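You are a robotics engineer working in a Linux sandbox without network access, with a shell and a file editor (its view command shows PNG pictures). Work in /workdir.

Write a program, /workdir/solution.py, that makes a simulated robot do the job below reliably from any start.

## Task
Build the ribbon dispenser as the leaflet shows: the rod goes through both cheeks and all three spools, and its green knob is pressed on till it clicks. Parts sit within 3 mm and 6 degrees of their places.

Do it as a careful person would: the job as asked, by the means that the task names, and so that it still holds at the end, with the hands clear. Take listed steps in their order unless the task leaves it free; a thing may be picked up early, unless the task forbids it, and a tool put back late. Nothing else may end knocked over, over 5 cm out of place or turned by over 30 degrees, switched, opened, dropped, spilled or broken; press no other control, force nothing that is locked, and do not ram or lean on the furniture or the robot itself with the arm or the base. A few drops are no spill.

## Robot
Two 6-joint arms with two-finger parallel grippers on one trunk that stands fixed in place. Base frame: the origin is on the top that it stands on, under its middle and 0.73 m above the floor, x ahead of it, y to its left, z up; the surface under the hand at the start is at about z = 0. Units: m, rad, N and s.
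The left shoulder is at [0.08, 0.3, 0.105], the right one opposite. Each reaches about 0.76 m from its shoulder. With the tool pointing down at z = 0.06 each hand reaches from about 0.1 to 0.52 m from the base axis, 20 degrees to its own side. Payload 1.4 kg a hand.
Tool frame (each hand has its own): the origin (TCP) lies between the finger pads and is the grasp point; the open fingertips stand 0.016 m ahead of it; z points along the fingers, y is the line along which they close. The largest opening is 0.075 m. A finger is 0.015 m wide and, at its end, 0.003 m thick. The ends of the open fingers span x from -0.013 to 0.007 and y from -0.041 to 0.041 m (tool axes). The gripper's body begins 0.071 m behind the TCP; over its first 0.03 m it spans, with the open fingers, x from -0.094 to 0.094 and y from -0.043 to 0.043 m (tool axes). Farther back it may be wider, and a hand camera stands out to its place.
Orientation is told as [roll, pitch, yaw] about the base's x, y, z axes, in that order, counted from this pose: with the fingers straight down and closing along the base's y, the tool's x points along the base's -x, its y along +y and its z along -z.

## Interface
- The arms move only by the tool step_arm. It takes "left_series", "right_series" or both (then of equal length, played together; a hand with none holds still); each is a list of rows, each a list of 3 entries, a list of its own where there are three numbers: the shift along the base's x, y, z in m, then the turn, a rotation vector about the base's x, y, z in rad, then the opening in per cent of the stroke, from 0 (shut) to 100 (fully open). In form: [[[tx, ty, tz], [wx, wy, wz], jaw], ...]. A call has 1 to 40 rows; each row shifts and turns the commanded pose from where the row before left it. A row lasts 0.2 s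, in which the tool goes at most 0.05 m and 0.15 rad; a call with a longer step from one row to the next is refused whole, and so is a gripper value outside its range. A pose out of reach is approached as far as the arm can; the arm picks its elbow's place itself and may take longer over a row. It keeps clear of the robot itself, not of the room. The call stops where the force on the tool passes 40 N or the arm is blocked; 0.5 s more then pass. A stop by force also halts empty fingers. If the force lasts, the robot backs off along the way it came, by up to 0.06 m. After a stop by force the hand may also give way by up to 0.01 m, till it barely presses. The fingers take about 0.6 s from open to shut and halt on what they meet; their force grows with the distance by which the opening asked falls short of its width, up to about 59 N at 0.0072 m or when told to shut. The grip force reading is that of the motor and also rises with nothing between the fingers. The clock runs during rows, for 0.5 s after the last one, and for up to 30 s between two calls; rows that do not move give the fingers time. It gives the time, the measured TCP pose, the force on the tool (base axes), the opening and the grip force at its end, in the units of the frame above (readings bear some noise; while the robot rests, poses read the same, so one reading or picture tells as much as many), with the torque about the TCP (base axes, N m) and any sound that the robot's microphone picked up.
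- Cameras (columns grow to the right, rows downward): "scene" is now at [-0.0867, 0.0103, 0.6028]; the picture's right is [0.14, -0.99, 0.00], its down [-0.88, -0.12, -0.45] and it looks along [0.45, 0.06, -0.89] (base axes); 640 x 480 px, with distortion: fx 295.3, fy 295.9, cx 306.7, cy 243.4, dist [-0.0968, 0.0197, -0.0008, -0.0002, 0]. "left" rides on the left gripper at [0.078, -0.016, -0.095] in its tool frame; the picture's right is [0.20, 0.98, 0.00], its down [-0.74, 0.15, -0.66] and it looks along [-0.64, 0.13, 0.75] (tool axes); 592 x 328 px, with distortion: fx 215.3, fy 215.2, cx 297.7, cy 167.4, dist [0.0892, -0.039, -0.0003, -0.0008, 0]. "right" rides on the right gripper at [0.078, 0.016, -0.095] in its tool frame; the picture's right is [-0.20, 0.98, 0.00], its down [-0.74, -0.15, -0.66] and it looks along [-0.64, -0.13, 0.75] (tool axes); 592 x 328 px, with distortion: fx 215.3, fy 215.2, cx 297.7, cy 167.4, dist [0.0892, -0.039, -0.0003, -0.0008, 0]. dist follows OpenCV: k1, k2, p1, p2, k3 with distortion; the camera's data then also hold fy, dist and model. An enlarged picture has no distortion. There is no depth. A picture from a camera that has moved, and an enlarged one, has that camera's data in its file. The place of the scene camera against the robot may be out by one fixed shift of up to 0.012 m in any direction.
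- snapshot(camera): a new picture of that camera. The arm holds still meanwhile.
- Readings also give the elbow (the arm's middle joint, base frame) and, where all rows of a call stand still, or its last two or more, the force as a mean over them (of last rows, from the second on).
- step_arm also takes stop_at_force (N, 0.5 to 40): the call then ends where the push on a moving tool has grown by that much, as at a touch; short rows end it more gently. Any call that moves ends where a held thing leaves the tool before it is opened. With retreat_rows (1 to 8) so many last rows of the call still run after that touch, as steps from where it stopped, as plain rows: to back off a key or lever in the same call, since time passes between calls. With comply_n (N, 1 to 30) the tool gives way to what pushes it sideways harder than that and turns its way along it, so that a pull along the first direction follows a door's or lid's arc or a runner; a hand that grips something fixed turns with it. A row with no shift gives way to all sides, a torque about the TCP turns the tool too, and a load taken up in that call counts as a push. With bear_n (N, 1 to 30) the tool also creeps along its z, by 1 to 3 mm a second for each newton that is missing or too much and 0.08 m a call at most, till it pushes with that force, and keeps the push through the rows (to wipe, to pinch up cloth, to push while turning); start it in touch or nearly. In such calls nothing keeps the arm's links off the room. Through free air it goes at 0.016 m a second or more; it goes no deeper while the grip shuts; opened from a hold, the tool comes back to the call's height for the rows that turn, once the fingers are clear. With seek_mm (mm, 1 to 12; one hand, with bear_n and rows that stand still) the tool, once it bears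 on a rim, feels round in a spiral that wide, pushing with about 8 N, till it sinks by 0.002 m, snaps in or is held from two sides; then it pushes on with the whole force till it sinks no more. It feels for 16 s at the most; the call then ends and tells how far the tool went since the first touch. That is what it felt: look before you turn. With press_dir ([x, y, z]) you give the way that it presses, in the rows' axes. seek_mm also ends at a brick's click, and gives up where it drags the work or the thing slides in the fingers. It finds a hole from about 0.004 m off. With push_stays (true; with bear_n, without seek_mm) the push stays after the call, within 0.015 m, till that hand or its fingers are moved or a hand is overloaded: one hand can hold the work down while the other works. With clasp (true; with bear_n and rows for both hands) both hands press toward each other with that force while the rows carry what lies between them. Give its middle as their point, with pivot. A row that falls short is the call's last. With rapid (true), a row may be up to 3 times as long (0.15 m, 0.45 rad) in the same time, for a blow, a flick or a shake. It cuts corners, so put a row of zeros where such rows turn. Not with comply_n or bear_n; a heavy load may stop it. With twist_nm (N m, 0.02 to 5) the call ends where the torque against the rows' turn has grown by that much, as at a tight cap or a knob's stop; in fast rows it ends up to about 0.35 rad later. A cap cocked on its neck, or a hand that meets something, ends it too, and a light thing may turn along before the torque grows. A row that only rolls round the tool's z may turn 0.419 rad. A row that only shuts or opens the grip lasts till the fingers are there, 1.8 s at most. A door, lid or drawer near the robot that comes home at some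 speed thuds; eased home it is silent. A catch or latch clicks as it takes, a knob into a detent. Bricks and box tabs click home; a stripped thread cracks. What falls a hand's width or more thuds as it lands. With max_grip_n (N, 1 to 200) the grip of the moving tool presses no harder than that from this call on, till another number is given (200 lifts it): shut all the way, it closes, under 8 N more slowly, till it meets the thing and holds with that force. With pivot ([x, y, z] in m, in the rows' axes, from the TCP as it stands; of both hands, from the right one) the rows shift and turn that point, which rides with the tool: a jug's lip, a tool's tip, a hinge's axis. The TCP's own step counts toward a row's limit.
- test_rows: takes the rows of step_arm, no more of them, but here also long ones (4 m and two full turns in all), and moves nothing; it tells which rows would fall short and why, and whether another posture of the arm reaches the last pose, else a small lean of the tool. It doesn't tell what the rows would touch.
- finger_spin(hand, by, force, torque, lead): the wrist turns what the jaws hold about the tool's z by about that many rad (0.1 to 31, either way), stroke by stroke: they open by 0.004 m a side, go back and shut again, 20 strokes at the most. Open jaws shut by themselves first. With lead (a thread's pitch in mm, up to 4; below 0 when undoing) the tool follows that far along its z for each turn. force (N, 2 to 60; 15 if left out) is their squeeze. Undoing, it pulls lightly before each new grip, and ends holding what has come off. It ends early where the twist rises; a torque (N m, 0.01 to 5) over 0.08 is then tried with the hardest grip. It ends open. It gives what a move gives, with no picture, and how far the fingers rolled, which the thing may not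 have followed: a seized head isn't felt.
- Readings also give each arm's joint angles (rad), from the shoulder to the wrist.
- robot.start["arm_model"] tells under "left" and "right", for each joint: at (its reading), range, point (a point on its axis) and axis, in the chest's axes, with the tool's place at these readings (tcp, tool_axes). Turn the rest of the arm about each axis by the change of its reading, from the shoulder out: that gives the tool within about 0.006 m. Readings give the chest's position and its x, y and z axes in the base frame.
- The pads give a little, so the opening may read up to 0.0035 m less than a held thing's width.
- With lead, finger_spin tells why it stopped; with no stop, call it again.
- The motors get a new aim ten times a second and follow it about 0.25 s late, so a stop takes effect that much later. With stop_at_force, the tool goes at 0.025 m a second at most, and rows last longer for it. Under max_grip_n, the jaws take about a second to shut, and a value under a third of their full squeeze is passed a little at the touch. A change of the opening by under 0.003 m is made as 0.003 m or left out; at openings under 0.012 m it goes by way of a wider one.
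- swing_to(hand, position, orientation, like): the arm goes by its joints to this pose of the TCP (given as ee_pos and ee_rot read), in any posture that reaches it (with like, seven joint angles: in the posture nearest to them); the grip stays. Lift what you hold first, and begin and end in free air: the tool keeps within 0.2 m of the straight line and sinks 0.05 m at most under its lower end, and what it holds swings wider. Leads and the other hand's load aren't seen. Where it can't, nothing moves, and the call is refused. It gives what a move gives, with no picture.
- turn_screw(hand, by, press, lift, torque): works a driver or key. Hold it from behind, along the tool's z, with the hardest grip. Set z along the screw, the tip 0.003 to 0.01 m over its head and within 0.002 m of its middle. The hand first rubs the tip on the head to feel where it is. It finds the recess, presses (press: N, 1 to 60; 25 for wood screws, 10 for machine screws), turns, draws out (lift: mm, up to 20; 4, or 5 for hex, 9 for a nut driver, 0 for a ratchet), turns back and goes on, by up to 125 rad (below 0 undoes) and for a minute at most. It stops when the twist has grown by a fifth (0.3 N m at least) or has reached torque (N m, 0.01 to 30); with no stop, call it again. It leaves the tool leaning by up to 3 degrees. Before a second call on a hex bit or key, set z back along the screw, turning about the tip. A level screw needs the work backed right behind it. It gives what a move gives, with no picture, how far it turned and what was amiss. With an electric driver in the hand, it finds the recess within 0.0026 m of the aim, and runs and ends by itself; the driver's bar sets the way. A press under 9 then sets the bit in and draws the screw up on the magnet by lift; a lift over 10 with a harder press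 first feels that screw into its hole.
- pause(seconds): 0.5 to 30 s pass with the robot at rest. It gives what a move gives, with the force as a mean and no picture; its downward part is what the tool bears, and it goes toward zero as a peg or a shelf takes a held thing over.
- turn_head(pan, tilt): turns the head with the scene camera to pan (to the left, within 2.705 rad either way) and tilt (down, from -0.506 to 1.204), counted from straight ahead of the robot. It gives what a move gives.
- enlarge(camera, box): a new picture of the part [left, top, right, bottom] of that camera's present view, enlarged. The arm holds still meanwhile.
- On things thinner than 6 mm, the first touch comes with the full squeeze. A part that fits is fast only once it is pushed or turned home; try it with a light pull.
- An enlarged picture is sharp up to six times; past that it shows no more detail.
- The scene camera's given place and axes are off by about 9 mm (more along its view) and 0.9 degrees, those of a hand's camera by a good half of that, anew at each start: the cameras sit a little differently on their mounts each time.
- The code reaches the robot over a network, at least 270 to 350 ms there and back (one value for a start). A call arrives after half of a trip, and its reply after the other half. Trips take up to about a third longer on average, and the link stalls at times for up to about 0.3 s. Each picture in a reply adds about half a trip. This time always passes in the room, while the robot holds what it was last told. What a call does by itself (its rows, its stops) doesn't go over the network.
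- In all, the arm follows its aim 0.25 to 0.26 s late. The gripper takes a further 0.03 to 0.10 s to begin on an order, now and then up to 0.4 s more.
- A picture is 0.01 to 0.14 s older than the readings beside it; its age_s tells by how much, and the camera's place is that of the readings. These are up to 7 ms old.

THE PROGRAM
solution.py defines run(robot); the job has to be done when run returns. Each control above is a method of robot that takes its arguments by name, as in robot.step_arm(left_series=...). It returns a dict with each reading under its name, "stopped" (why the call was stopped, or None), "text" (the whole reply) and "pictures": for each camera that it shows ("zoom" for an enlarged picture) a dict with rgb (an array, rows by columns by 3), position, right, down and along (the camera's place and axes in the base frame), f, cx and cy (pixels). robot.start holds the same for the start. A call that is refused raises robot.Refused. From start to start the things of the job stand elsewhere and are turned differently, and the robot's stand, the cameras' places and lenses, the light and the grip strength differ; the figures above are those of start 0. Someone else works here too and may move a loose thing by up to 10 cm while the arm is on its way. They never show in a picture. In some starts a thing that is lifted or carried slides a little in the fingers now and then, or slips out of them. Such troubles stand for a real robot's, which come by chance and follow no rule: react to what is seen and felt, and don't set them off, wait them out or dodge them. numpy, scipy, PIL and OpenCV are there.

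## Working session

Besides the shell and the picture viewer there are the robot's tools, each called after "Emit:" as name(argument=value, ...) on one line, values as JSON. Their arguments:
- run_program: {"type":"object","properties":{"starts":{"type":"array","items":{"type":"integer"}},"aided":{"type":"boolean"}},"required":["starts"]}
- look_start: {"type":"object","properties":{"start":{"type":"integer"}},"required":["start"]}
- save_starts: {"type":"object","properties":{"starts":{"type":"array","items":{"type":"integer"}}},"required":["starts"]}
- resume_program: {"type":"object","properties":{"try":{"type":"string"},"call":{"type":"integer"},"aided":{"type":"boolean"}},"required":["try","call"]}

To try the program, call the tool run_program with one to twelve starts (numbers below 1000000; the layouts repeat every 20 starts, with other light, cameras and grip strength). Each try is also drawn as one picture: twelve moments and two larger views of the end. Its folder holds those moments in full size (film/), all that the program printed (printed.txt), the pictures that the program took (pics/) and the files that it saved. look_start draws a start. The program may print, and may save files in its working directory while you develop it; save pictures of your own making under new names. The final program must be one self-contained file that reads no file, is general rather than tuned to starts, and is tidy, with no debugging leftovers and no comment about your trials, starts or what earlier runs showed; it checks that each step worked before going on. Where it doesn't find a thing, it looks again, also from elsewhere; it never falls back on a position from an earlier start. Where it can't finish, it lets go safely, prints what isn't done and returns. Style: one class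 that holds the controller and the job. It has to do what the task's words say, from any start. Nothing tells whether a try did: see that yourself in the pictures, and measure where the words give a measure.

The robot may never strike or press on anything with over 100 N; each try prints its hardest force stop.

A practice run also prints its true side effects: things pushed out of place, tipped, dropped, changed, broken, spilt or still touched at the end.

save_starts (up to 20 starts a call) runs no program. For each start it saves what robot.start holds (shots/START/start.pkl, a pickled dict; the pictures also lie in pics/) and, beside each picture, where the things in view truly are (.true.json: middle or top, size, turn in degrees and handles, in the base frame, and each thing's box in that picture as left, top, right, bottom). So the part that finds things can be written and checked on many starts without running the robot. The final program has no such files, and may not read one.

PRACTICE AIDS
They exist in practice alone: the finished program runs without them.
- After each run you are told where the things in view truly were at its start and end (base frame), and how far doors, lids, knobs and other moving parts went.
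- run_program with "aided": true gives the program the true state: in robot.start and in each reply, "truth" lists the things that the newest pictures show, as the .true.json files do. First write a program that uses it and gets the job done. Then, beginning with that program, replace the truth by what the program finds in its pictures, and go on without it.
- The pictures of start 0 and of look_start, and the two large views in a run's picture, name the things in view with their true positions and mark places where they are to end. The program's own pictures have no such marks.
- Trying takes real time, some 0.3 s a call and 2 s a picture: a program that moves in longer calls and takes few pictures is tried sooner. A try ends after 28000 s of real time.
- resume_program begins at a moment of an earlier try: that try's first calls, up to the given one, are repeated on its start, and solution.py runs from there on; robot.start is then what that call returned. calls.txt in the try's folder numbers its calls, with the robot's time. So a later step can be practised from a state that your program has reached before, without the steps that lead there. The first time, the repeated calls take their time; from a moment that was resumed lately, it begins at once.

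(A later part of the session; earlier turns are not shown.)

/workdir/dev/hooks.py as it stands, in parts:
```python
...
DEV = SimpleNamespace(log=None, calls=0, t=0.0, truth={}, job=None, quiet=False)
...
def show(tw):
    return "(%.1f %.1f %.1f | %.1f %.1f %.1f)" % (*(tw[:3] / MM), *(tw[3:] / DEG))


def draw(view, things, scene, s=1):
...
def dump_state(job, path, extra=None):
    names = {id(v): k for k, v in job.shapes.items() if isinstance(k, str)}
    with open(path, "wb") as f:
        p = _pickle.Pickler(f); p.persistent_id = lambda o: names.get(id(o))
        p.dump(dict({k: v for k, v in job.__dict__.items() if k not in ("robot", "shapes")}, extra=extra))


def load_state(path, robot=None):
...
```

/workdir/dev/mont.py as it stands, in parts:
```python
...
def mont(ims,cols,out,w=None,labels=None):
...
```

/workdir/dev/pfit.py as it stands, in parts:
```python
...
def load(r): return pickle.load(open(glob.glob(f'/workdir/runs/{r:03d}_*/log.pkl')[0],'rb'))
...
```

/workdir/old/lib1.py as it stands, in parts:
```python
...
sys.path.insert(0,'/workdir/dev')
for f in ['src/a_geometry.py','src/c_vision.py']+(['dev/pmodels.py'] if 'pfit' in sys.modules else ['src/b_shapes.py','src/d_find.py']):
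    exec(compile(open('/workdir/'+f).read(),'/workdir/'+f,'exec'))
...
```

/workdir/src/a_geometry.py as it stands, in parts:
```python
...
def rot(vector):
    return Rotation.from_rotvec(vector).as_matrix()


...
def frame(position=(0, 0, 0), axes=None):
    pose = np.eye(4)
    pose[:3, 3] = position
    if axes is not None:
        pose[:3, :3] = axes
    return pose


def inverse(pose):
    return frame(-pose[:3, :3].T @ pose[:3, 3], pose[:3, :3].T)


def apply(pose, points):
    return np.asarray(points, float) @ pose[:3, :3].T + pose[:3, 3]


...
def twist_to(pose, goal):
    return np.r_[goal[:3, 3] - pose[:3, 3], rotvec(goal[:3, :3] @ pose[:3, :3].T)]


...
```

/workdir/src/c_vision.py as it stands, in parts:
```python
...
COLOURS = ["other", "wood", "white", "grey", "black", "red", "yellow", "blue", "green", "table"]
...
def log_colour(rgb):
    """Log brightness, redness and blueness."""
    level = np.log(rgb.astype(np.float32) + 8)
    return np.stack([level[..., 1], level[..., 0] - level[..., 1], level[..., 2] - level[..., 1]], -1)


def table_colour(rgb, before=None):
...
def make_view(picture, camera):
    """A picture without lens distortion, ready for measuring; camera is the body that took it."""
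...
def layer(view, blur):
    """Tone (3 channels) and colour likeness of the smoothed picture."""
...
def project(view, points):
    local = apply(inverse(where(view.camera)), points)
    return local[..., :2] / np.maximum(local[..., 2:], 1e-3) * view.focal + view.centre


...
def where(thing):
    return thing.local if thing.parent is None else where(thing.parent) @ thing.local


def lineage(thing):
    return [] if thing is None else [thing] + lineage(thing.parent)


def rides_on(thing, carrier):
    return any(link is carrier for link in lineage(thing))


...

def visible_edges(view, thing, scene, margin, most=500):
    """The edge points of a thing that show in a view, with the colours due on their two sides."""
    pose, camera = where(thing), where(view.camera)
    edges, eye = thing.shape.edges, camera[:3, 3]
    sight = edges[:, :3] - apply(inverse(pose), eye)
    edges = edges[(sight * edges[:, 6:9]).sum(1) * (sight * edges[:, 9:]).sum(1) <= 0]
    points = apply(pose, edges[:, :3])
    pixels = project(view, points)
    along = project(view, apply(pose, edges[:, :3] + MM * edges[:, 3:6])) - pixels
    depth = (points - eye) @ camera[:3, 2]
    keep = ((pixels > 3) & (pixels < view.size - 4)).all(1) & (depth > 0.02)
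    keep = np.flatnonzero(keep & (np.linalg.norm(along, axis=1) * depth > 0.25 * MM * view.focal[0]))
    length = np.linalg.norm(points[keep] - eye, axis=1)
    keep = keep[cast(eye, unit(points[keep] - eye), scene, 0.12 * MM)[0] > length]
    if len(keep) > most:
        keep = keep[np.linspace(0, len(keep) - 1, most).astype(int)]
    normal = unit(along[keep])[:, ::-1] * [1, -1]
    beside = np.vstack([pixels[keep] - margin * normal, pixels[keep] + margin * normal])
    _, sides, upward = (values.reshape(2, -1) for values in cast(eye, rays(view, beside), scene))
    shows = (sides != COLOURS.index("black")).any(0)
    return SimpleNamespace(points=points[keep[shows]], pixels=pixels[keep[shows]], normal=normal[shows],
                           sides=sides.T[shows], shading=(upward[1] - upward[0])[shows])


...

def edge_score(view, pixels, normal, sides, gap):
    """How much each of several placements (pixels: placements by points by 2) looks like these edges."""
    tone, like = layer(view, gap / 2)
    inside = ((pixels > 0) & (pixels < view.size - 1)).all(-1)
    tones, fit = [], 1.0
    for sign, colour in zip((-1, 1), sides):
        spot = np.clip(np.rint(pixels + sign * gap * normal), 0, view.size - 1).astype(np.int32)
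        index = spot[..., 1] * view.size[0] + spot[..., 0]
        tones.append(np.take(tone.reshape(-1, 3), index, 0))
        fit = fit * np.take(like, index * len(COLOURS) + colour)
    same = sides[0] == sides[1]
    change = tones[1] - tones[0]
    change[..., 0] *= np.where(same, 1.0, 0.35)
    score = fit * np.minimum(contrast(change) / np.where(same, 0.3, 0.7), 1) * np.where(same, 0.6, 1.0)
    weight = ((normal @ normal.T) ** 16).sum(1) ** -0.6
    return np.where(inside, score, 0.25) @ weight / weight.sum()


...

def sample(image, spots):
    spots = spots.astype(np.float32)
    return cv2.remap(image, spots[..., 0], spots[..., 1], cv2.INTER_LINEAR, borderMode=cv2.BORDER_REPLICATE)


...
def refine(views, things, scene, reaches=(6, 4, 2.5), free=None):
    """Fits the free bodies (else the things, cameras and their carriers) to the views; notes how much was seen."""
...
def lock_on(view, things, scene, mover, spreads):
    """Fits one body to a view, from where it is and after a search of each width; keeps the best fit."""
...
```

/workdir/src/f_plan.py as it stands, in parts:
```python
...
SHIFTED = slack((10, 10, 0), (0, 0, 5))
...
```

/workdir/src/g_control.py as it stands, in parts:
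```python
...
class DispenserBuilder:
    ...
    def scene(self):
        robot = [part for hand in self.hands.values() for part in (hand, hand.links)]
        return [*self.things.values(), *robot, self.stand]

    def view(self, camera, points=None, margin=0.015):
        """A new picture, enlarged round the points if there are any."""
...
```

```bash
cd /workdir && cat dev/hooks.py dev/build.py dev/r_a.py dev/r_b.py dev/lib.py dev/v.py dev/t10.py; ls runs/010_start8 runs/010_start8/* | head -150
```

```text
# ================================================================ development hooks
import pickle as _pickle, time as _time, os as _os
np.set_printoptions(precision=2, suppress=True, linewidth=220)
DEV = SimpleNamespace(log=None, calls=0, t=0.0, truth={}, job=None, quiet=False)
TRUE_NAMES = {"dispenser base": "base", "dispenser rod": "rod", "end knob": "knob", "red ribbon spool": "red",
              "yellow ribbon spool": "yellow", "blue ribbon spool": "blue", "slotted rack": "rack"}


def note(*a):
    if DEV.log is None:
        print(*a)
    else:
        print(f"[{DEV.calls} {DEV.t:.0f}]", *a, file=DEV.log, flush=True)


def show(tw):
    return "(%.1f %.1f %.1f | %.1f %.1f %.1f)" % (*(tw[:3] / MM), *(tw[3:] / DEG))


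def draw(view, things, scene, s=1):
    im = cv2.resize(view.rgb, None, fx=s, fy=s, interpolation=cv2.INTER_CUBIC)
    for t in things:
        e = visible_edges(view, t, scene, 3, 1500)
        if not len(e.points):
            continue
        off, cl = find_edges(view, e, 2.5)
        for p, o, c in zip(e.pixels, off, cl):
            q = ((p + .5) * s - .5) * 16
            cv2.circle(im, (int(q[0]), int(q[1])), 12, (0, 255, 255) if abs(o) < 1.3 and c > .2 else (255, 0, 255), -1, cv2.LINE_AA, 4)
    return im


class Spy:
    def __init__(s, robot):
        s._r, s.start, s.Refused = robot, robot.start, robot.Refused
        s._truth(robot.start)

    def _truth(s, r):
        if r.get("truth"):
            d = {}
            for t in r["truth"]:
                d.setdefault(TRUE_NAMES.get(t["name"], t["name"]), []).append(dict(t, call=DEV.calls))
            DEV.truth.update(d)

    def __getattr__(s, name):
        def call(**k):
            r = getattr(s._r, name)(**k)
            DEV.calls += 1
            DEV.t = r.get("t", DEV.t)
            s._truth(r)
            for p in r.get("pictures", {}).values():
                p["call"] = DEV.calls
            if name == "step_arm":
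                opts = {a: b for a, b in k.items() if "series" not in a}
                hands = [h for h in HANDS if h + "_series" in k]
                extra = [l for l in r["text"].split("\n") if l.strip() and l.split(":")[0] not in r]
                extra += [f"{a}: {b}" for a, b in r.items() if not a.startswith(("left", "right", "chest", "head", "t", "pictures", "stopped"))]
                note("  step", len(k[hands[0] + "_series"]), opts or "", *["%s %s F%s g%.1f/%.0f" % (h[0], np.array(r[h + "_ee_pos"]) * 1e3, np.array(r[h + "_ft_force"]), r[h + "_finger_gap"] * 1e3, r[h + "_grasp_force"]) for h in hands],
                     "STOP " + r["stopped"] if r["stopped"] else "", *extra)
            return r
        return call


_make_view, _refine = make_view, refine


def make_view(picture, camera):
    v = _make_view(picture, camera)
    v.call = picture.get("call", 0)
    return v


MIDDLE = {"rod": (-76, 0, 0), "base": (0, 0, 17.5), "rod rest": (0, 0, 12), "spool rest": (0, 0, 9), "rack": (0, 0, 7.5), "cheek 1": (0, 0, -8.5), "cheek 2": (0, 0, -8.5)}


def versus(thing):
    ts = DEV.truth.get("dispenser cheek" if thing.name in CHEEKS else thing.name)
    if not ts or DEV.calls - ts[0]["call"] > 3:
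        return ""
    p = apply(where(thing), np.array(MIDDLE.get(thing.name, (0, 0, 0))) * MM)
    t = min(ts, key=lambda t: np.linalg.norm(p - t["centre"]))
    return "err(%.1f %.1f %.1f y%.1f)" % (*((p - t["centre"]) / MM), wrap(heading(where(thing)[:3, 0]) / DEG - t["yaw"], 360 if thing.name == "base" else 180))


def refine(views, things, scene, *a, **k):
    _refine(views, things, scene, *a, **k)
    if DEV.quiet or k.get("free"):
        return
    note("  fit", [f"{v.camera.name}{v.call}" for v in views], *["%s:%s/%d %s" % (t.name, ",".join("%.2f" % x for x in t.seen_by.values()), t.count, versus(t)) for t in things])
    if DEV.log is not None:
        for v in views:
            cv2.imwrite(f"fit/{v.call:03d}.jpg", draw(v, things, scene)[:, :, ::-1], [cv2.IMWRITE_JPEG_QUALITY, 88])


def dump_state(job, path, extra=None):
    names = {id(v): k for k, v in job.shapes.items() if isinstance(k, str)}
    with open(path, "wb") as f:
        p = _pickle.Pickler(f); p.persistent_id = lambda o: names.get(id(o))
        p.dump(dict({k: v for k, v in job.__dict__.items() if k not in ("robot", "shapes")}, extra=extra))


def load_state(path, robot=None):
    job = DispenserBuilder.__new__(DispenserBuilder)
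    if not hasattr(DEV, "shapes"):
        DEV.shapes = all_shapes()
    job.shapes, job.robot = dict(DEV.shapes), robot
    u = _pickle.Unpickler(open(path, "rb")); u.persistent_load = job.shapes.get
    job.__dict__.update(u.load())
    return job


def checkpoint(job, tag):
    if DEV.log is not None:
        dump_state(job, f"state/{DEV.calls:03d}.pkl")
    note("CHECKPOINT", tag)


_look = DispenserBuilder.look


def _logged_look(self, *a, **k):
    if DEV.log is not None:
        dump_state(self, f"state/look{DEV.calls + 1:03d}.pkl", (a, k))
    return _look(self, *a, **k)


DispenserBuilder.look = _logged_look


def dev_start(robot):
    DEV.log = open("log.txt", "w")
    _os.makedirs("fit", exist_ok=True); _os.makedirs("state", exist_ok=True)
    return Spy(robot)


def resumed(robot, run, call):
    import glob
    return load_state(glob.glob(f"/workdir/runs/{run}*")[0] + f"/state/{call:03d}.pkl", dev_start(robot))
"""build.py [tail.py]: development build (with hooks); build.py final: the clean file."""
import glob,sys,re
src=''.join(open(f).read() for f in sorted(glob.glob('/workdir/src/*.py')))
if sys.argv[1:]==['final']:
    src=re.sub(r'(?m)^ *(note|checkpoint)\(.*\n','',src)
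else:
    src+=open('/workdir/dev/hooks.py').read()+'\n\n'+open(sys.argv[1]).read()
compile(src,'s','exec'); open('/workdir/solution.py','w').write(src); print(src.count('\n'),'lines')
def run(robot):
    job = DispenserBuilder(dev_start(robot))
    job.calibrate()
    checkpoint(job, "calibrated")
    job.survey()
    checkpoint(job, "surveyed")
    _pickle.dump(DEV.truth, open("truth.pkl", "wb"))
    job.place_base()
    checkpoint(job, "base")
    base = job.things["base"]
    name = "cheek 2"
    seat = frame((-SLOT, 0, AXIS))
    carry = job.best_carry(name, where(job.things[name]), where(base) @ seat, HANDS, True)
    note("carry", carry.cost, carry.hand)
    seat = inverse(where(base)) @ carry.goal
    job.pick(name, carry, 40)
    h = carry.hand
    job.go(h, [raised(job.hands[h].local, 0.02)], 0.005)
    job.go(h, job.route(h, job.tool_for(h, raised(where(base) @ seat, 0.035)), 0.135))
    for up in (0.035, 0.016, 0.016):
        job.settle(h, job.tool_for(h, raised(where(base) @ seat, up)))
        job.look(["scene", h], [name, "base"], None if up > .02 else corners(job.things[name]))
        note("off", show(twist_to(raised(where(base) @ seat, up), where(job.things[name]))), "held", show(twist_to(job.things[name].expected, job.things[name].local)))
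    job.seat = seat
    checkpoint(job, "hover")
def run(robot):
    job = resumed(robot, "008", 59)
    h = "left"; base = job.things["base"]; base.slack = slack(0, 0); DEV.quiet = True
    out = []; cmd = np.zeros(6)
    def step(rows, tag, look=True):
        nonlocal cmd
        rows = np.array(rows, float)
        r0 = robot.step_arm(left_series=[[r[:3].tolist(), r[3:].tolist(), 0] for r in rows]); cmd = cmd + rows.sum(0)
        job.reading = robot.pause(seconds=.5); job.follow_readings()
        if look:
            v = job.view(h, corners(base))
            refine([v], [base], job.scene(), (10, 6, 4, 2.5, 2.5), free=[job.hands[h]])
        out.append((tag, cmd.copy(), np.array(r0["left_ee_pos"]), job.read_pose(h), job.hands[h].local.copy(), job.angles(h), base.seen if look else 0))
    step([[0, 0, .007, 0, 0, 0]] * 2, "up")
    for ax in (1, 0, 2):
        for s in [1] * 5 + [-1] * 9 + [1] * 4:
            step([np.eye(6)[ax] * s * .0007], "xyz"[ax], ax != 2)
    _pickle.dump(out, open("out.pkl", "wb"))
import pickle,sys,time,glob,json
sys.path.insert(0,'/workdir/dev')
exec(compile(''.join(open(f).read() for f in sorted(glob.glob('/workdir/src/*.py')))+open('/workdir/dev/hooks.py').read(),'all','exec'))
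from mont import mont
def rundir(n): a=str(n).split('.'); return glob.glob(f'/workdir/runs/{int(a[0]):03d}_start'+(a[1] if a[1:] else '*'))[0]
def pic(n,call):
    f=glob.glob(f'{rundir(n)}/pics/{call:03d}_*.png')[0]
    return dict(json.load(open(f[:-3]+'json')),rgb=cv2.imread(f)[:,:,::-1].copy(),call=call)
class Replay:
    def __init__(s,n,call): s.n,s.call=n,call
    def enlarge(s,camera,box=None):
        s.call+=1; return dict(pictures={'zoom':pic(s.n,s.call-1),camera:pic(s.n,s.call-1)})
    snapshot=enlarge
def state(n,call,kind='look'): return load_state(f'{rundir(n)}/state/{kind}{call:03d}.pkl',Replay(n,call+(kind=='')))
"""v.py cols width run:call,call run:call ... ; prefix call with p for the raw picture"""
import sys,glob,cv2
sys.path.insert(0,'/workdir/dev')
from mont import mont
ims=[];lab=[]
for a in sys.argv[3:]:
    r,cs=a.split(':'); b=r.split('.'); d=glob.glob(f'/workdir/runs/{int(b[0]):03d}_start'+(b[1] if b[1:] else '*'))[0]
    for c in cs.split(','):
        f=(glob.glob(f'{d}/fit/{int(c):03d}.jpg') if c[0]!='p' else []) or glob.glob(f'{d}/pics/{int(c.lstrip("p")):03d}_*.png')
        if f: ims.append(cv2.imread(f[0])[:,:,::-1].copy()); lab.append(f'{r}:{c}')
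mont(ims,int(sys.argv[1]),'/workdir/my/a.png',int(sys.argv[2]),lab)
from lib import *
DEV.quiet=True
R=[]
for run,look,cam,call,nxt in [('10.13',14,'scene',14,0),('10.13',18,'right',18,0),('10.32',14,'scene',14,0),('10.32',35,'left',35,0),('10.32',46,'scene',46,0),('10.8',51,'left',51,0),('10.8',14,'scene',14,0)]:
    j=state(run,look); names=j.extra[0][1]; T=[j.things[n] for n in names]; v=make_view(pic(run,call),j.cameras[cam])
    if run=='10.8' and look==14: T[0].local=T[0].expected=T[0].local@frame(axes=rot(Z*np.pi))
    T[0].slack=slack(5,1)
    refine([v],T,j.scene(),(8,6,4,2.5)); out=[]
    for t in T:
        e=visible_edges(v,t,j.scene(),3,2000); tone=layer(v,1.5)[0]
        d=sample(tone,(e.pixels+3*e.normal)[None])[0]-sample(tone,(e.pixels-3*e.normal)[None])[0]
        k=(e.sides==1).all(1); out.append(np.c_[np.abs(e.shading),d[:,0]*np.where(e.shading<0,-1,1)][k])
    o=np.vstack(out)
    print(run,call,['%.2f'%t.seen for t in T],show(twist_to(T[0].expected,T[0].local)))
    for a,b in((0,.1),(.1,.4),(.4,.8),(.8,2.1)):
        k=(o[:,0]>=a)&(o[:,0]<b)
        if k.sum(): print('    ',a,k.sum(),np.percentile(o[k,1],[5,25,50,75,95]),end='')
    print()
runs/010_start8/calls.txt
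runs/010_start8/film.png
runs/010_start8/log.txt
runs/010_start8/printed.txt
runs/010_start8/solution.py
runs/010_start8/truth.pkl

runs/010_start8:
calls.txt
film
film.png
fit
log.txt
pics
printed.txt
solution.py
state
truth.pkl

runs/010_start8/film:
00_0s.png
01_8s.png
02_19s.png
03_29s.png
04_48s.png
05_60s.png
06_66s.png
07_83s.png
08_94s.png
09_107s.png
10_114s.png
11_123s.png

runs/010_start8/fit:
003.jpg
004.jpg
005.jpg
006.jpg
007.jpg
009.jpg
010.jpg
011.jpg
012.jpg
014.jpg
015.jpg
018.jpg
029.jpg
031.jpg
032.jpg
035.jpg
045.jpg
047.jpg
048.jpg
051.jpg
062.jpg
063.jpg
068.jpg
069.jpg
072.jpg
073.jpg

runs/010_start8/pics:
000_left.json
000_left.png
000_right.json
000_right.png
000_scene.json
000_scene.png
003_scene.json
003_scene.png
004_zoom.json
004_zoom.png
005_zoom.json
005_zoom.png
006_zoom.json
006_zoom.png
007_zoom.json
007_zoom.png
008_scene.json
008_scene.png
009_zoom.json
009_zoom.png
010_zoom.json
010_zoom.png
011_zoom.json
011_zoom.png
012_zoom.json
012_zoom.png
015_zoom.json
015_zoom.png
016_zoom.json
016_zoom.png
020_zoom.json
020_zoom.png
034_zoom.json
034_zoom.png
037_zoom.json
037_zoom.png
038_zoom.json
038_zoom.png
042_zoom.json
042_zoom.png
055_zoom.json
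055_zoom.png
058_zoom.json
058_zoom.png
059_zoom.json
059_zoom.png
063_zoom.json
063_zoom.png
076_zoom.json
076_zoom.png
077_zoom.json
077_zoom.png
083_zoom.json
083_zoom.png
084_zoom.json
084_zoom.png
088_zoom.json
088_zoom.png
089_zoom.json
089_zoom.png

runs/010_start8/state:
007.pkl
012.pkl
045.pkl
073.pkl
look014.pkl
look018.pkl
look029.pkl
look031.pkl
look035.pkl
look045.pkl
look047.pkl
look051.pkl
look062.pkl
look068.pkl
look072.pkl
```

```bash
cd /workdir && head -40 runs/010_start8/calls.txt | cut -c1-200; echo; head -50 runs/010_start8/log.txt | cut -c1-220
```

```text
1 1.6 s turn_head
2 4.5 s step_arm
3 4.8 s snapshot
4 5.7 s enlarge
5 6.2 s enlarge
6 6.8 s enlarge
7 7.4 s enlarge
8 8.0 s snapshot
9 8.7 s enlarge
10 9.8 s enlarge
11 11.3 s enlarge
12 12.8 s enlarge
13 18.8 s step_arm
14 19.1 s enlarge
15 19.6 s enlarge
16 22.1 s step_arm
17 23.9 s step_arm
18 24.4 s enlarge
19 26.1 s step_arm
20 27.2 s step_arm
21 28.3 s step_arm
22 29.3 s step_arm
23 31.2 s step_arm
24 38.5 s step_arm
25 40.4 s step_arm
26 41.6 s step_arm
27 43.3 s step_arm
28 47.8 s step_arm
29 48.1 s enlarge
30 54.9 s step_arm
31 55.3 s enlarge
32 55.7 s enlarge
33 58.4 s step_arm
34 60.2 s step_arm
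35 60.5 s enlarge
36 62.4 s step_arm
37 63.5 s step_arm
38 64.5 s step_arm
39 66.4 s step_arm
40 73.7 s step_arm

[2 4]   step 10  l [211.4 410.6 129.6] F[1.1 0.6 0.8] g75.0/0 r [ 210.5 -409.9  130.3] F[ 1.2 -0.8  0.8] g75.0/0 
[3 4]   fit ['scene3'] stand:0.83/193 
[5 4]   fit ['scene4', 'scene5'] stand:0.70/162 
[6 4]   fit ['left6'] left hand:0.85/97 
[7 4]   fit ['right7'] right hand:0.80/91 
[7 4] CHECKPOINT calibrated
[9 4]   fit ['scene9'] base:0.81/405 err(-1.2 0.3 -0.4 y179.8)
[9 4]   fit ['scene9'] base:0.56/280 err(1.4 4.6 -0.5 y-0.2)
[9 4] try base [0.81 0.56]
[10 4]   fit ['scene10'] rod rest:0.84/357 err(1.5 -1.6 0.0 y0.6) rod:0.16/42 err(-50.3 -7.1 -0.8 y-3.7) knob:0.00/0 err(78.2 -127.7 0.1 y-6.4)
[10 4]   fit ['scene10'] rod rest:0.87/356 err(1.5 -1.6 0.0 y0.6) rod:0.74/227 err(3.5 -1.9 -2.5 y-4.5) knob:0.43/54 err(0.2 0.0 -0.2 y-6.6)
[10 4] try rod rest [0.33 0.68]
[11 4]   fit ['scene11'] rack:0.94/222  cheek 1:0.92/186 err(-1.5 0.1 0.2 y-0.2) cheek 2:0.86/173 err(-1.5 -0.1 0.2 y-0.2)
[11 4]   fit ['scene11'] rack:0.54/133  cheek 1:0.22/34 err(11.2 31.5 0.1 y90.0) cheek 2:0.07/10 err(31.6 -16.6 0.1 y89.9)
[11 4] try rack [0.91 0.28]
[12 4]   fit ['scene12'] spool rest:0.38/191 err(-1.8 8.0 -0.0 y0.5) red:0.08/33 err(-18.4 117.9 -0.3 y0.4) yellow:0.11/37 err(15.9 -111.6 -0.1 y0.2) blue:0.73/263 err(-0.8 0.5 -0.3 y0.2)
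[12 4]   fit ['scene12'] spool rest:0.60/302 err(-0.7 0.4 -0.0 y0.5) red:0.74/265 err(-0.9 0.2 -0.3 y0.2) yellow:0.73/286 err(-1.1 -0.2 -0.4 y0.3) blue:0.73/263 err(-0.8 0.5 -0.3 y0.3)
[12 4] try spool rest [0.33 0.7 ]
[12 4] CHECKPOINT surveyed
[12 4] base [ 0.19 -0.12  2.61] [ 0.25  0.02 -1.57] right 0.8419653654659852 [0.25 0.02 0.03]
[13 19]   step 17  r [ 188.1 -123.7   88.9] F[1.4 1.7 1. ] g75.0/0 
[15 19]    lock base [424, 290]
[15 19]    lock right hand [130, 137, 217]
[15 19]   fit ['scene14', 'right15'] base:0.84,0.48/660 err(-1.3 0.2 -0.4 y179.7)
[15 19]    hand right (-3.6 -4.0 -1.5 | -4.2 -2.2 0.5) error (-3.6 -4.0 -1.5 | -4.2 -2.2 0.5) [0.948, -0.216, 2.138, 1.185, 1.834, 1.47]
[16 22]   step 3  r [ 194.6 -119.1   73.8] F[-0.6  0.1 -0.1] g75.0/0 
[17 24]   step 5  r [ 193.1 -120.4   39.2] F[0.3 0.  1.8] g75.0/0 
[18 24]    lock right hand [277, 315, 230]
[18 24]   fit ['right18'] base:0.63/314 err(-1.1 0.0 -0.5 y179.9)
[18 24]    hand right (-1.7 1.3 -0.2 | 1.3 2.7 -0.5) error (-6.8 -3.4 -2.9 | -3.1 1.0 -0.1) [0.878, -0.178, 2.313, 0.934, 1.756, 1.415]
[18 24]    miss (3.6 -0.5 0.9 | -1.0 -3.0 0.9)
[19 26]   step 1  r [ 193.6 -120.2   39.4] F[1.3 1.7 2.7] g75.0/0 
[19 26]    miss (3.0 -0.7 0.7 | -0.5 -1.6 0.2)
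[20 27]   step 1  r [ 193.5 -120.2   39.4] F[0.7 1.  2.3] g75.0/0 
[20 27]    miss (3.0 -0.6 0.6 | -0.2 -1.0 -0.1)
[21 28]   step 1  r [ 194.4 -120.8   39.5] F[-1.6 -0.2  2.9] g75.0/0 
[21 28]    miss (2.0 -0.0 0.5 | 0.1 -0.2 0.1)
[22 29]   step 1  r [ 195.4 -121.3   39.3] F[-1.8  0.1  2.4] g75.0/0 
[23 31]   step 1 {'max_grip_n': 45} r [ 197.4 -121.2   39.6] F[-1.8 -1.5  2.6] g54.0/41 
[24 38]   step 32  r [265.7  18.7  66.8] F[-2.  -2.6 -3.4] g54.0/41 
[25 40]   step 5  r [257.5  23.5  48. ] F[0.5 0.4 1.9] g54.0/40 
[26 42]   step 1  r [258.3  25.1  46.4] F[0.3 0.6 0.5] g61.0/0 
[27 43]   step 4  r [257.8  22.9  86.3] F[-2.2 -2.2 -2. ] g61.0/0 
[28 48]   step 18  r [ 219.  -414.8  133.4] F[ 1.9 -0.4  0. ] g61.0/0 
[29 48]    lock base [130, 434]
[29 48]   fit ['scene29'] base:0.87/434 err(-0.4 -0.1 -0.4 y179.7)
[29 48] base [ 0.26  0.   -1.56] [ 0.25  0.02 -1.57] right 0.21613508773597578 [0.25 0.02 0.03]
[30 55]   step 26  r [271.7   5.   95.6] F[ 0.6 -0.4  1.3] g75.0/0 
[32 55]    lock base [448, 448]
[32 55]    lock right hand [107, 197, 177]
```

View /workdir/start0/pics/000_scene.png

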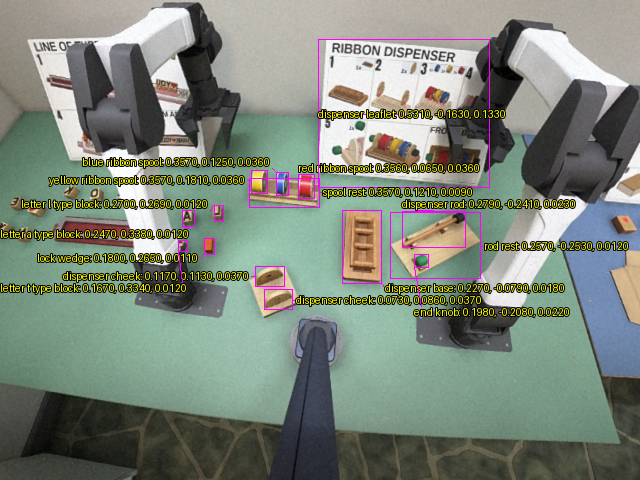

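```bash
cd /workdir && cat > dev/lib.py <<'EOF'
import pickle,sys,time,glob,json,os
sys.path.insert(0,'/workdir/dev')
exec(compile(''.join(open(f).read() for f in sorted(glob.glob('/workdir/src/*.py')))+open('/workdir/dev/hooks.py').read(),'all','exec'))
from mont import mont
from picmap import rundir,picfile
def pic(n,call):
    f=picfile(n,call)
    return dict(json.load(open(f[:-3]+'json')),rgb=cv2.imread(f)[:,:,::-1].copy(),call=call)
class Replay:
    def __init__(s,n,call): s.n,s.call=n,call
    def enlarge(s,camera,box=None):
        s.call+=1; p=pic(s.n,s.call-1); return dict(pictures={'zoom':p,camera:p})
    snapshot=enlarge
def state(n,call,kind='look'): return load_state(f'{rundir(n)}/state/{kind}{call:03d}.pkl',Replay(n,call+(kind=='')))
EOF
cat > dev/picmap.py <<'EOF'
import glob
def rundir(n): a=str(n).split('.'); return glob.glob(f'/workdir/runs/{int(a[0]):03d}_start'+(a[1] if a[1:] else '*'))[0]
def picfile(n,call):
    d=rundir(n)
    calls=[int(l.split()[0]) for l in open(d+'/calls.txt') if l.split()[0].isdigit() and l.split()[3] in('enlarge','snapshot')]
    files=sorted((f for f in glob.glob(d+'/pics/*.png') if '/000_' not in f),key=lambda f:int(f.split('/')[-1].split('_')[0]))
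    return files[calls.index(call)-len(calls)]
EOF
cat > dev/v.py <<'EOF'
"""v.py cols width run:call,call run:call ... ; prefix call with p for the raw picture"""
import sys,glob,cv2
sys.path.insert(0,'/workdir/dev')
from mont import mont
from picmap import *
ims=[];lab=[]
for a in sys.argv[3:]:
    r,cs=a.split(':'); d=rundir(r)
    for c in cs.split(','):
        f=(glob.glob(f'{d}/fit/{int(c):03d}.jpg') if c[0]!='p' else []) or [picfile(r,int(c.lstrip("p")))]
        if f: ims.append(cv2.imread(f[0])[:,:,::-1].copy()); lab.append(f'{r}:{c}')
mont(ims,int(sys.argv[1]),'/workdir/my/a.png',int(sys.argv[2]),lab)
EOF
cat dev/mont.py; head -3 runs/009_start12/calls.txt; ls runs/009_start12/pics | head -5; python3 dev/t10.py; python3 dev/v.py 3 560 10.32:14,15,18,47 10.8:15,18
```

```text
import cv2,numpy as np,pickle,sys
def mont(ims,cols,out,w=None,labels=None):
    w=w or max(i.shape[1] for i in ims)
    ims=[cv2.resize(i,(w,int(round(i.shape[0]*w/i.shape[1]))),interpolation=cv2.INTER_AREA) for i in ims]
    if labels:
        for i,l in zip(ims,labels): cv2.putText(i,str(l),(4,18),0,.55,(255,0,255),2)
    rows=[]
    for k in range(0,len(ims),cols):
        r=ims[k:k+cols]; h=max(i.shape[0] for i in r)
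        r=[np.pad(i,((0,h-i.shape[0]),(0,0),(0,0))) for i in r]; r+= [np.zeros_like(r[0])]*(cols-len(r))
        rows.append(np.hstack(r))
    cv2.imwrite(out,np.vstack(rows)[:,:,::-1])
if __name__=='__main__':
    L=pickle.load(open(sys.argv[1]+'/log.pkl','rb'))
    idx=[int(a) for a in sys.argv[3].split(',')]
    mont([L[i]['pic']['rgb'] for i in idx],int(sys.argv[2]),'/workdir/my/a.png',int(sys.argv[4]) if len(sys.argv)>4 else None,[f"{i} {L[i]['tag']}" for i in idx])
1 1.5 s turn_head
2 4.4 s step_arm
3 4.8 s snapshot
074_zoom.json
074_zoom.png
078_zoom.json
078_zoom.png
081_zoom.json
10.13 14 ['0.93'] (-0.3 0.2 1.3 | 0.8 -0.6 0.0)
     0 143 [-0.53 -0.37 -0.23  0.02  0.25]     0.1 127 [-0.47  0.13  0.26  0.45  0.8 ]     0.4 202 [-0.35  0.22  0.31  0.37  0.44]     0.8 253 [-0.33 -0.09  0.18  0.38  0.45]
10.13 18 ['0.93'] (0.1 0.1 -0.0 | 0.0 0.0 -0.0)
     0 191 [-0.94 -0.44 -0.22  0.08  0.51]     0.1 269 [-0.4  -0.03  0.29  0.48  0.92]     0.4 205 [0.06 0.27 0.35 0.61 0.74]     0.8 100 [-0.49 -0.22 -0.15  0.4   0.69]
10.32 14 ['0.91'] (-1.3 0.1 3.9 | 0.2 -1.0 0.2)
     0 163 [-0.73 -0.43 -0.25  0.01  0.21]     0.1 246 [-0.16  0.07  0.25  0.39  0.77]     0.4 130 [0.01 0.18 0.29 0.41 0.51]     0.8 354 [-0.25  0.03  0.32  0.46  0.53]
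10.32 35 ['0.90', '0.90', '0.81'] (-0.6 0.2 0.4 | 0.0 -0.0 0.0)
     0 52 [-0.06  0.18  0.4   0.48  0.85]     0.1 42 [0.07 0.11 0.33 0.46 0.52]     0.4 51 [-0.75 -0.25  0.13  0.29  0.56]     0.8 153 [-0.29 -0.15  0.21  0.47  0.66]
10.32 46 ['0.54', '0.74'] (-0.4 -0.0 -0.3 | 0.2 0.0 0.4)
     0 175 [-0.94 -0.31  0.08  0.29  0.37]     0.1 307 [-0.29  0.    0.16  0.33  0.86]     0.4 325 [-0.48 -0.1   0.18  0.35  0.42]     0.8 267 [-0.08  0.1   0.22  0.38  0.47]
10.8 51 ['0.86', '0.88', '0.86'] (0.0 -0.0 -0.3 | 0.0 -0.0 0.0)
     0 62 [-0.51 -0.22  0.25  0.49  0.72]     0.1 43 [-0.16 -0.08  0.19  0.4   0.92]     0.4 70 [-0.76 -0.26  0.16  0.32  0.51]     0.8 204 [-0.3  -0.19  0.17  0.39  0.54]
10.8 14 ['0.92'] (-0.4 0.1 2.1 | -0.4 -0.3 -0.1)
     0 165 [-0.71 -0.52 -0.45 -0.36 -0.06]     0.1 163 [-0.34  0.14  0.36  0.54  0.84]     0.4 107 [0.15 0.19 0.26 0.53 0.63]     0.8 116 [-0.27 -0.16  0.35  0.57  0.64]
```

View /workdir/my/a.png

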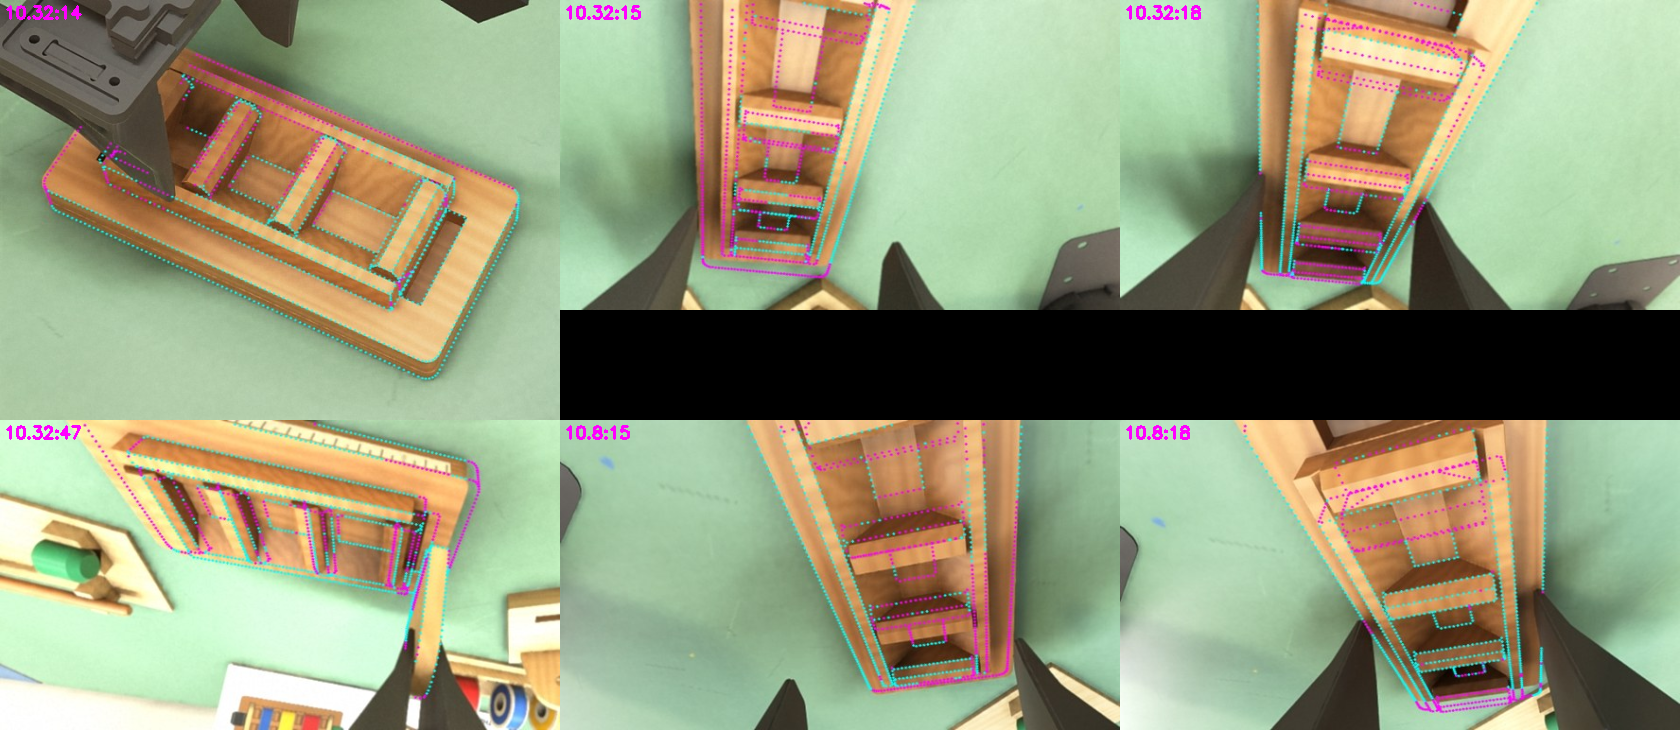

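```bash
cd /workdir && python3 - <<'EOF'
s=open('src/c_vision.py').read()
a=s.index('def edge_score'); b=s.index('def sample(')
s=s[:a]+'''def edge_score(view, pixels, edges, blur):
    """How well the colours and shades on both sides of the edges agree with the picture, for rows of places."""
    tone, like = layer(view, blur)
    lights, colours, inside = [], 0.0, True
    for sign, own, other in ((-1, *edges.sides.T), (1, *edges.sides.T[::-1])):
        spot = np.rint(pixels + sign * edges.across).astype(np.int32)
        inside = inside & ((spot >= 0) & (spot < view.size)).all(-1)
        index = (spot[..., 1] * view.size[0] + spot[..., 0]) * inside
        lights.append(np.take(tone, 3 * index))
        colours = colours + (np.take(like, index * len(COLOURS) + own) - np.take(like, index * len(COLOURS) + other))
    step = np.clip((lights[1] - lights[0]) / P.step, -1, 1)
    shades = P.signed * step * np.clip(edges.shading / 0.3, -1, 1) + P.unsigned * np.abs(step)
    score = np.where(edges.sides[:, 0] == edges.sides[:, 1], shades, colours) * inside
    weight = ((edges.normal @ edges.normal.T) ** 16).sum(1) ** -P.balance
    return score @ weight / weight.sum()

P = SimpleNamespace(step=0.3, signed=0.5, unsigned=0.3, balance=0.6, prior=0.002, iters=12, pop=20, pts=240)

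def search(view, things, scene, mover, spread, gaps=(50, 20, 8), seed=0):
    """Moves one body, with all that rides on it, to where the things' edges fit the view best."""
    random, start, pose = np.random.default_rng(seed), mover.local, where(mover)
    riding, size = rides_on(view.camera, mover), 40 + P.pop * int((spread > 1e-4).sum())
    twists = random.normal(size=(size, 6)) * spread * np.linspace(0, 1.5, size)[:, None] ** 0.5
    for gap in gaps:
        parts = [vars(visible_edges(view, thing, scene, gap, 60 + P.pts // len(things), 0.25)) for thing in things]
        edges = SimpleNamespace(**{key: np.concatenate([part[key] for part in parts]) for key in parts[0]})
        if len(edges.points) < 8:
            return
        points = apply(inverse(pose if riding else where(mover)), edges.points)
        score, trial = np.full(size, -np.inf), twists
        for _ in range(P.iters):
            shifts, turns = trial[:, None, :3], rot(trial[:, 3:])
            moved = (points - shifts) @ turns if riding else points @ turns.transpose(0, 2, 1) + shifts
            new = edge_score(view, project(view, apply(pose, moved)), edges, 1 + gap / 16)
            new -= P.prior * np.square(trial / spread).sum(1)
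            twists, score = np.where((new > score)[:, None], trial, twists), np.maximum(new, score)
            leaders = twists[np.argsort(-score)[random.integers(size // 6, size=size)]]
            trial = twists + random.uniform(0.2, 0.9, (size, 1)) * (leaders - twists) + \\
                random.uniform(0.05, 0.7, (size, 1)) * (random.permutation(twists) - random.permutation(twists))
        best = twists[score.argmax()]
        mover.local = start @ frame(best[:3], rot(best[3:]))


'''+s[b:]
s=s.replace('def visible_edges(view, thing, scene, margin, most=500):','def visible_edges(view, thing, scene, margin, most=500, least=1.0):')
s=s.replace('''    beside = np.vstack([pixels[keep] - margin * normal, pixels[keep] + margin * normal])
''','''    across = normal * margin * (least + (1 - least) * (0.618 * np.arange(len(keep)) % 1))[:, None]
    beside = np.vstack([pixels[keep] - across, pixels[keep] + across])
''')
s=s.replace('''                           sides=sides.T[shows], shading''','''                           across=across[shows], sides=sides.T[shows], shading''')
s=s.replace('''    return np.stack([
        1 - 0.8 * black,
''','''    return np.stack([
        1 - 0.8 * np.maximum(black, 0.7 * wood),
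''')
open('src/c_vision.py','w').write(s)
EOF
cat > dev/bench_make.py <<'EOF'
from lib import *
import copy
DEV.quiet=True
note=lambda *a:None
import lib; lib.note=note
os.makedirs('/workdir/bench',exist_ok=True)
for run in sys.argv[1:]:
  for f in sorted(glob.glob(rundir(run)+'/state/look*.pkl')):
    c=int(f[-7:-4]); j=state(run,c); cams,names=j.extra[0][:2]
    if run=='10.8': b=j.things['base']; b.local=b.expected=b.local@frame(axes=rot(Z*np.pi))
    T=[j.things[n] for n in names]; S=[t for t in T if not any(t is h.load for h in j.hands.values())]
    for k,cam in enumerate(cams):
        v=make_view(pic(run,c+k),j.cameras[cam]); hand=v.camera.parent; sc=j.scene()
        if hand is not None and hand.load is not None: lock_on(v,[hand.load],sc,hand.load,[hand.load.slack])
        mover=hand or lineage(S[0])[-1]
        for rep in range(2): lock_on(v,S,sc,mover,[mover.slack/(1+rep)]*3 if hand else [SHIFTED]*2)
        refine([v],S,sc,free=[mover])
        print(run,c+k,cam,mover.name,['%s %.2f/%d'%(t.name,t.seen,t.count) for t in S],show(twist_to(mover.expected,mover.local)),flush=True)
        dump_state(j,f'/workdir/bench/{run}_{c+k}.pkl',(run,c+k,cam,[t.name for t in S]))
EOF
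(python3 dev/bench_make.py 10.13 10.32 > /tmp/b1 2>&1 & OMP_NUM_THREADS=1 python3 dev/bench_make.py 10.8 8.12 > /tmp/b2 2>&1; wait); cat /tmp/b1 /tmp/b2
```

```text
10.13 14 scene base ['base 0.95/475'] (-0.1 0.1 0.0 | 0.0 -0.0 0.0)
10.13 15 right right hand ['base 0.98/489'] (0.4 -2.1 -2.8 | -1.4 -2.5 2.6)
10.13 18 right right hand ['base 0.93/463'] (-0.3 -0.3 0.1 | -0.2 -0.1 0.2)
10.32 14 scene base ['base 0.71/356'] (-0.1 -0.0 0.0 | -0.0 -0.0 0.1)
10.32 15 left left hand ['base 0.48/241'] (-3.8 0.4 -5.7 | 3.6 3.1 -3.2)
10.32 18 left left hand ['base 0.93/466'] (3.4 6.8 -5.9 | 3.6 0.4 -0.8)
10.32 29 scene base ['base 0.78/390'] (0.8 9.8 0.1 | -0.0 -0.0 -0.4)
10.32 31 scene rack ['rack 0.53/131', 'cheek 1 0.17/8', 'cheek 2 0.64/98'] (-0.4 -0.1 0.0 | 0.0 -0.0 0.1)
10.32 32 left left hand ['rack 0.77/192', 'cheek 1 0.82/112', 'cheek 2 0.83/132'] (0.2 -2.7 -5.6 | -0.5 0.0 0.2)
10.32 35 left left hand ['rack 0.90/238', 'cheek 1 0.91/112', 'cheek 2 0.84/138'] (2.0 -0.7 -1.3 | -0.5 0.0 -0.4)
10.32 46 scene base ['base 0.76/379'] (-0.0 -0.2 0.0 | -0.0 -0.0 0.0)
10.32 47 left left hand ['base 0.61/305'] (0.2 1.4 1.9 | 0.2 0.2 -0.6)
10.32 52 scene base ['base 0.75/374'] (0.1 0.2 0.0 | 0.0 -0.1 0.1)
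10.32 53 left left hand ['base 0.52/258'] (0.4 3.8 1.5 | -0.2 0.8 -0.1)
10.32 58 scene base ['base 0.80/402'] (0.1 0.1 0.0 | 0.0 -0.1 -0.1)
10.32 59 left left hand ['base 0.52/259'] (0.3 -0.9 -1.9 | -0.3 -0.5 -0.3)
10.8 14 scene base ['base 0.94/468'] (0.0 -0.1 0.1 | -0.0 -0.0 -0.0)
10.8 15 right right hand ['base 0.98/491'] (3.6 -8.1 -3.0 | -3.0 0.7 -0.3)
10.8 18 right right hand ['base 0.59/293'] (0.4 0.1 -0.2 | 1.3 2.9 -0.8)
10.8 29 scene base ['base 0.98/489'] (12.6 -16.0 0.1 | -0.0 -0.0 0.7)
10.8 31 scene base ['base 0.95/471'] (0.1 0.0 0.1 | -0.0 -0.0 0.0)
10.8 32 right right hand ['base 0.71/353'] (12.2 -0.8 1.7 | 0.6 -0.6 0.1)
10.8 35 right right hand ['base 0.52/260'] (1.1 -1.8 -0.4 | 0.7 0.2 -1.0)
10.8 45 scene base ['base 0.97/485'] (0.2 0.1 0.1 | -0.0 -0.1 -0.2)
10.8 47 scene rack ['rack 0.12/11', 'cheek 1 0.00/0', 'cheek 2 0.00/0'] (-0.2 0.3 -0.0 | -0.0 -0.0 0.0)
10.8 48 left left hand ['rack 0.79/193', 'cheek 1 0.84/108', 'cheek 2 0.73/116'] (-6.7 -5.8 0.9 | -0.2 -1.3 -0.8)
10.8 51 left left hand ['rack 0.86/183', 'cheek 1 0.88/107', 'cheek 2 0.86/143'] (-0.1 0.1 1.0 | -0.3 0.1 -0.4)
10.8 62 scene base ['base 0.97/485'] (-0.0 0.1 0.1 | -0.0 -0.1 0.0)
10.8 63 left left hand ['base 0.88/442'] (0.2 3.5 0.3 | -0.4 1.5 -0.2)
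10.8 68 scene base ['base 0.94/468'] (0.0 0.1 0.0 | -0.0 -0.1 0.0)
10.8 69 left left hand ['base 0.93/463'] (0.5 1.9 1.2 | 0.0 0.6 0.3)
10.8 72 scene base ['base 0.68/340'] (0.1 -0.1 0.0 | -0.0 -0.0 0.0)
10.8 73 left left hand ['base 0.54/271'] (-1.0 5.1 0.7 | 0.0 0.6 -0.1)
```

```bash
cd /workdir && cat > dev/bv.py <<'EOF'
from lib import *
def case(n):
    j=load_state(f'/workdir/bench/{n}.pkl'); run,c,cam,names=j.extra
    v=make_view(pic(run,c),j.cameras[cam]); S=[j.things[n] for n in names]
    return j,v,S,(v.camera.parent or lineage(S[0])[-1])
if __name__=='__main__':
    ims=[]
    for n in sys.argv[1:]:
        j,v,S,m=case(n); ims.append(draw(v,S,j.scene()))
    mont(ims,3,'/workdir/my/a.png',560,sys.argv[1:])
EOF
python3 dev/bv.py 10.32_15 10.32_47 10.32_53 10.8_18 10.8_32 10.8_73
```

```text
(no output)
```

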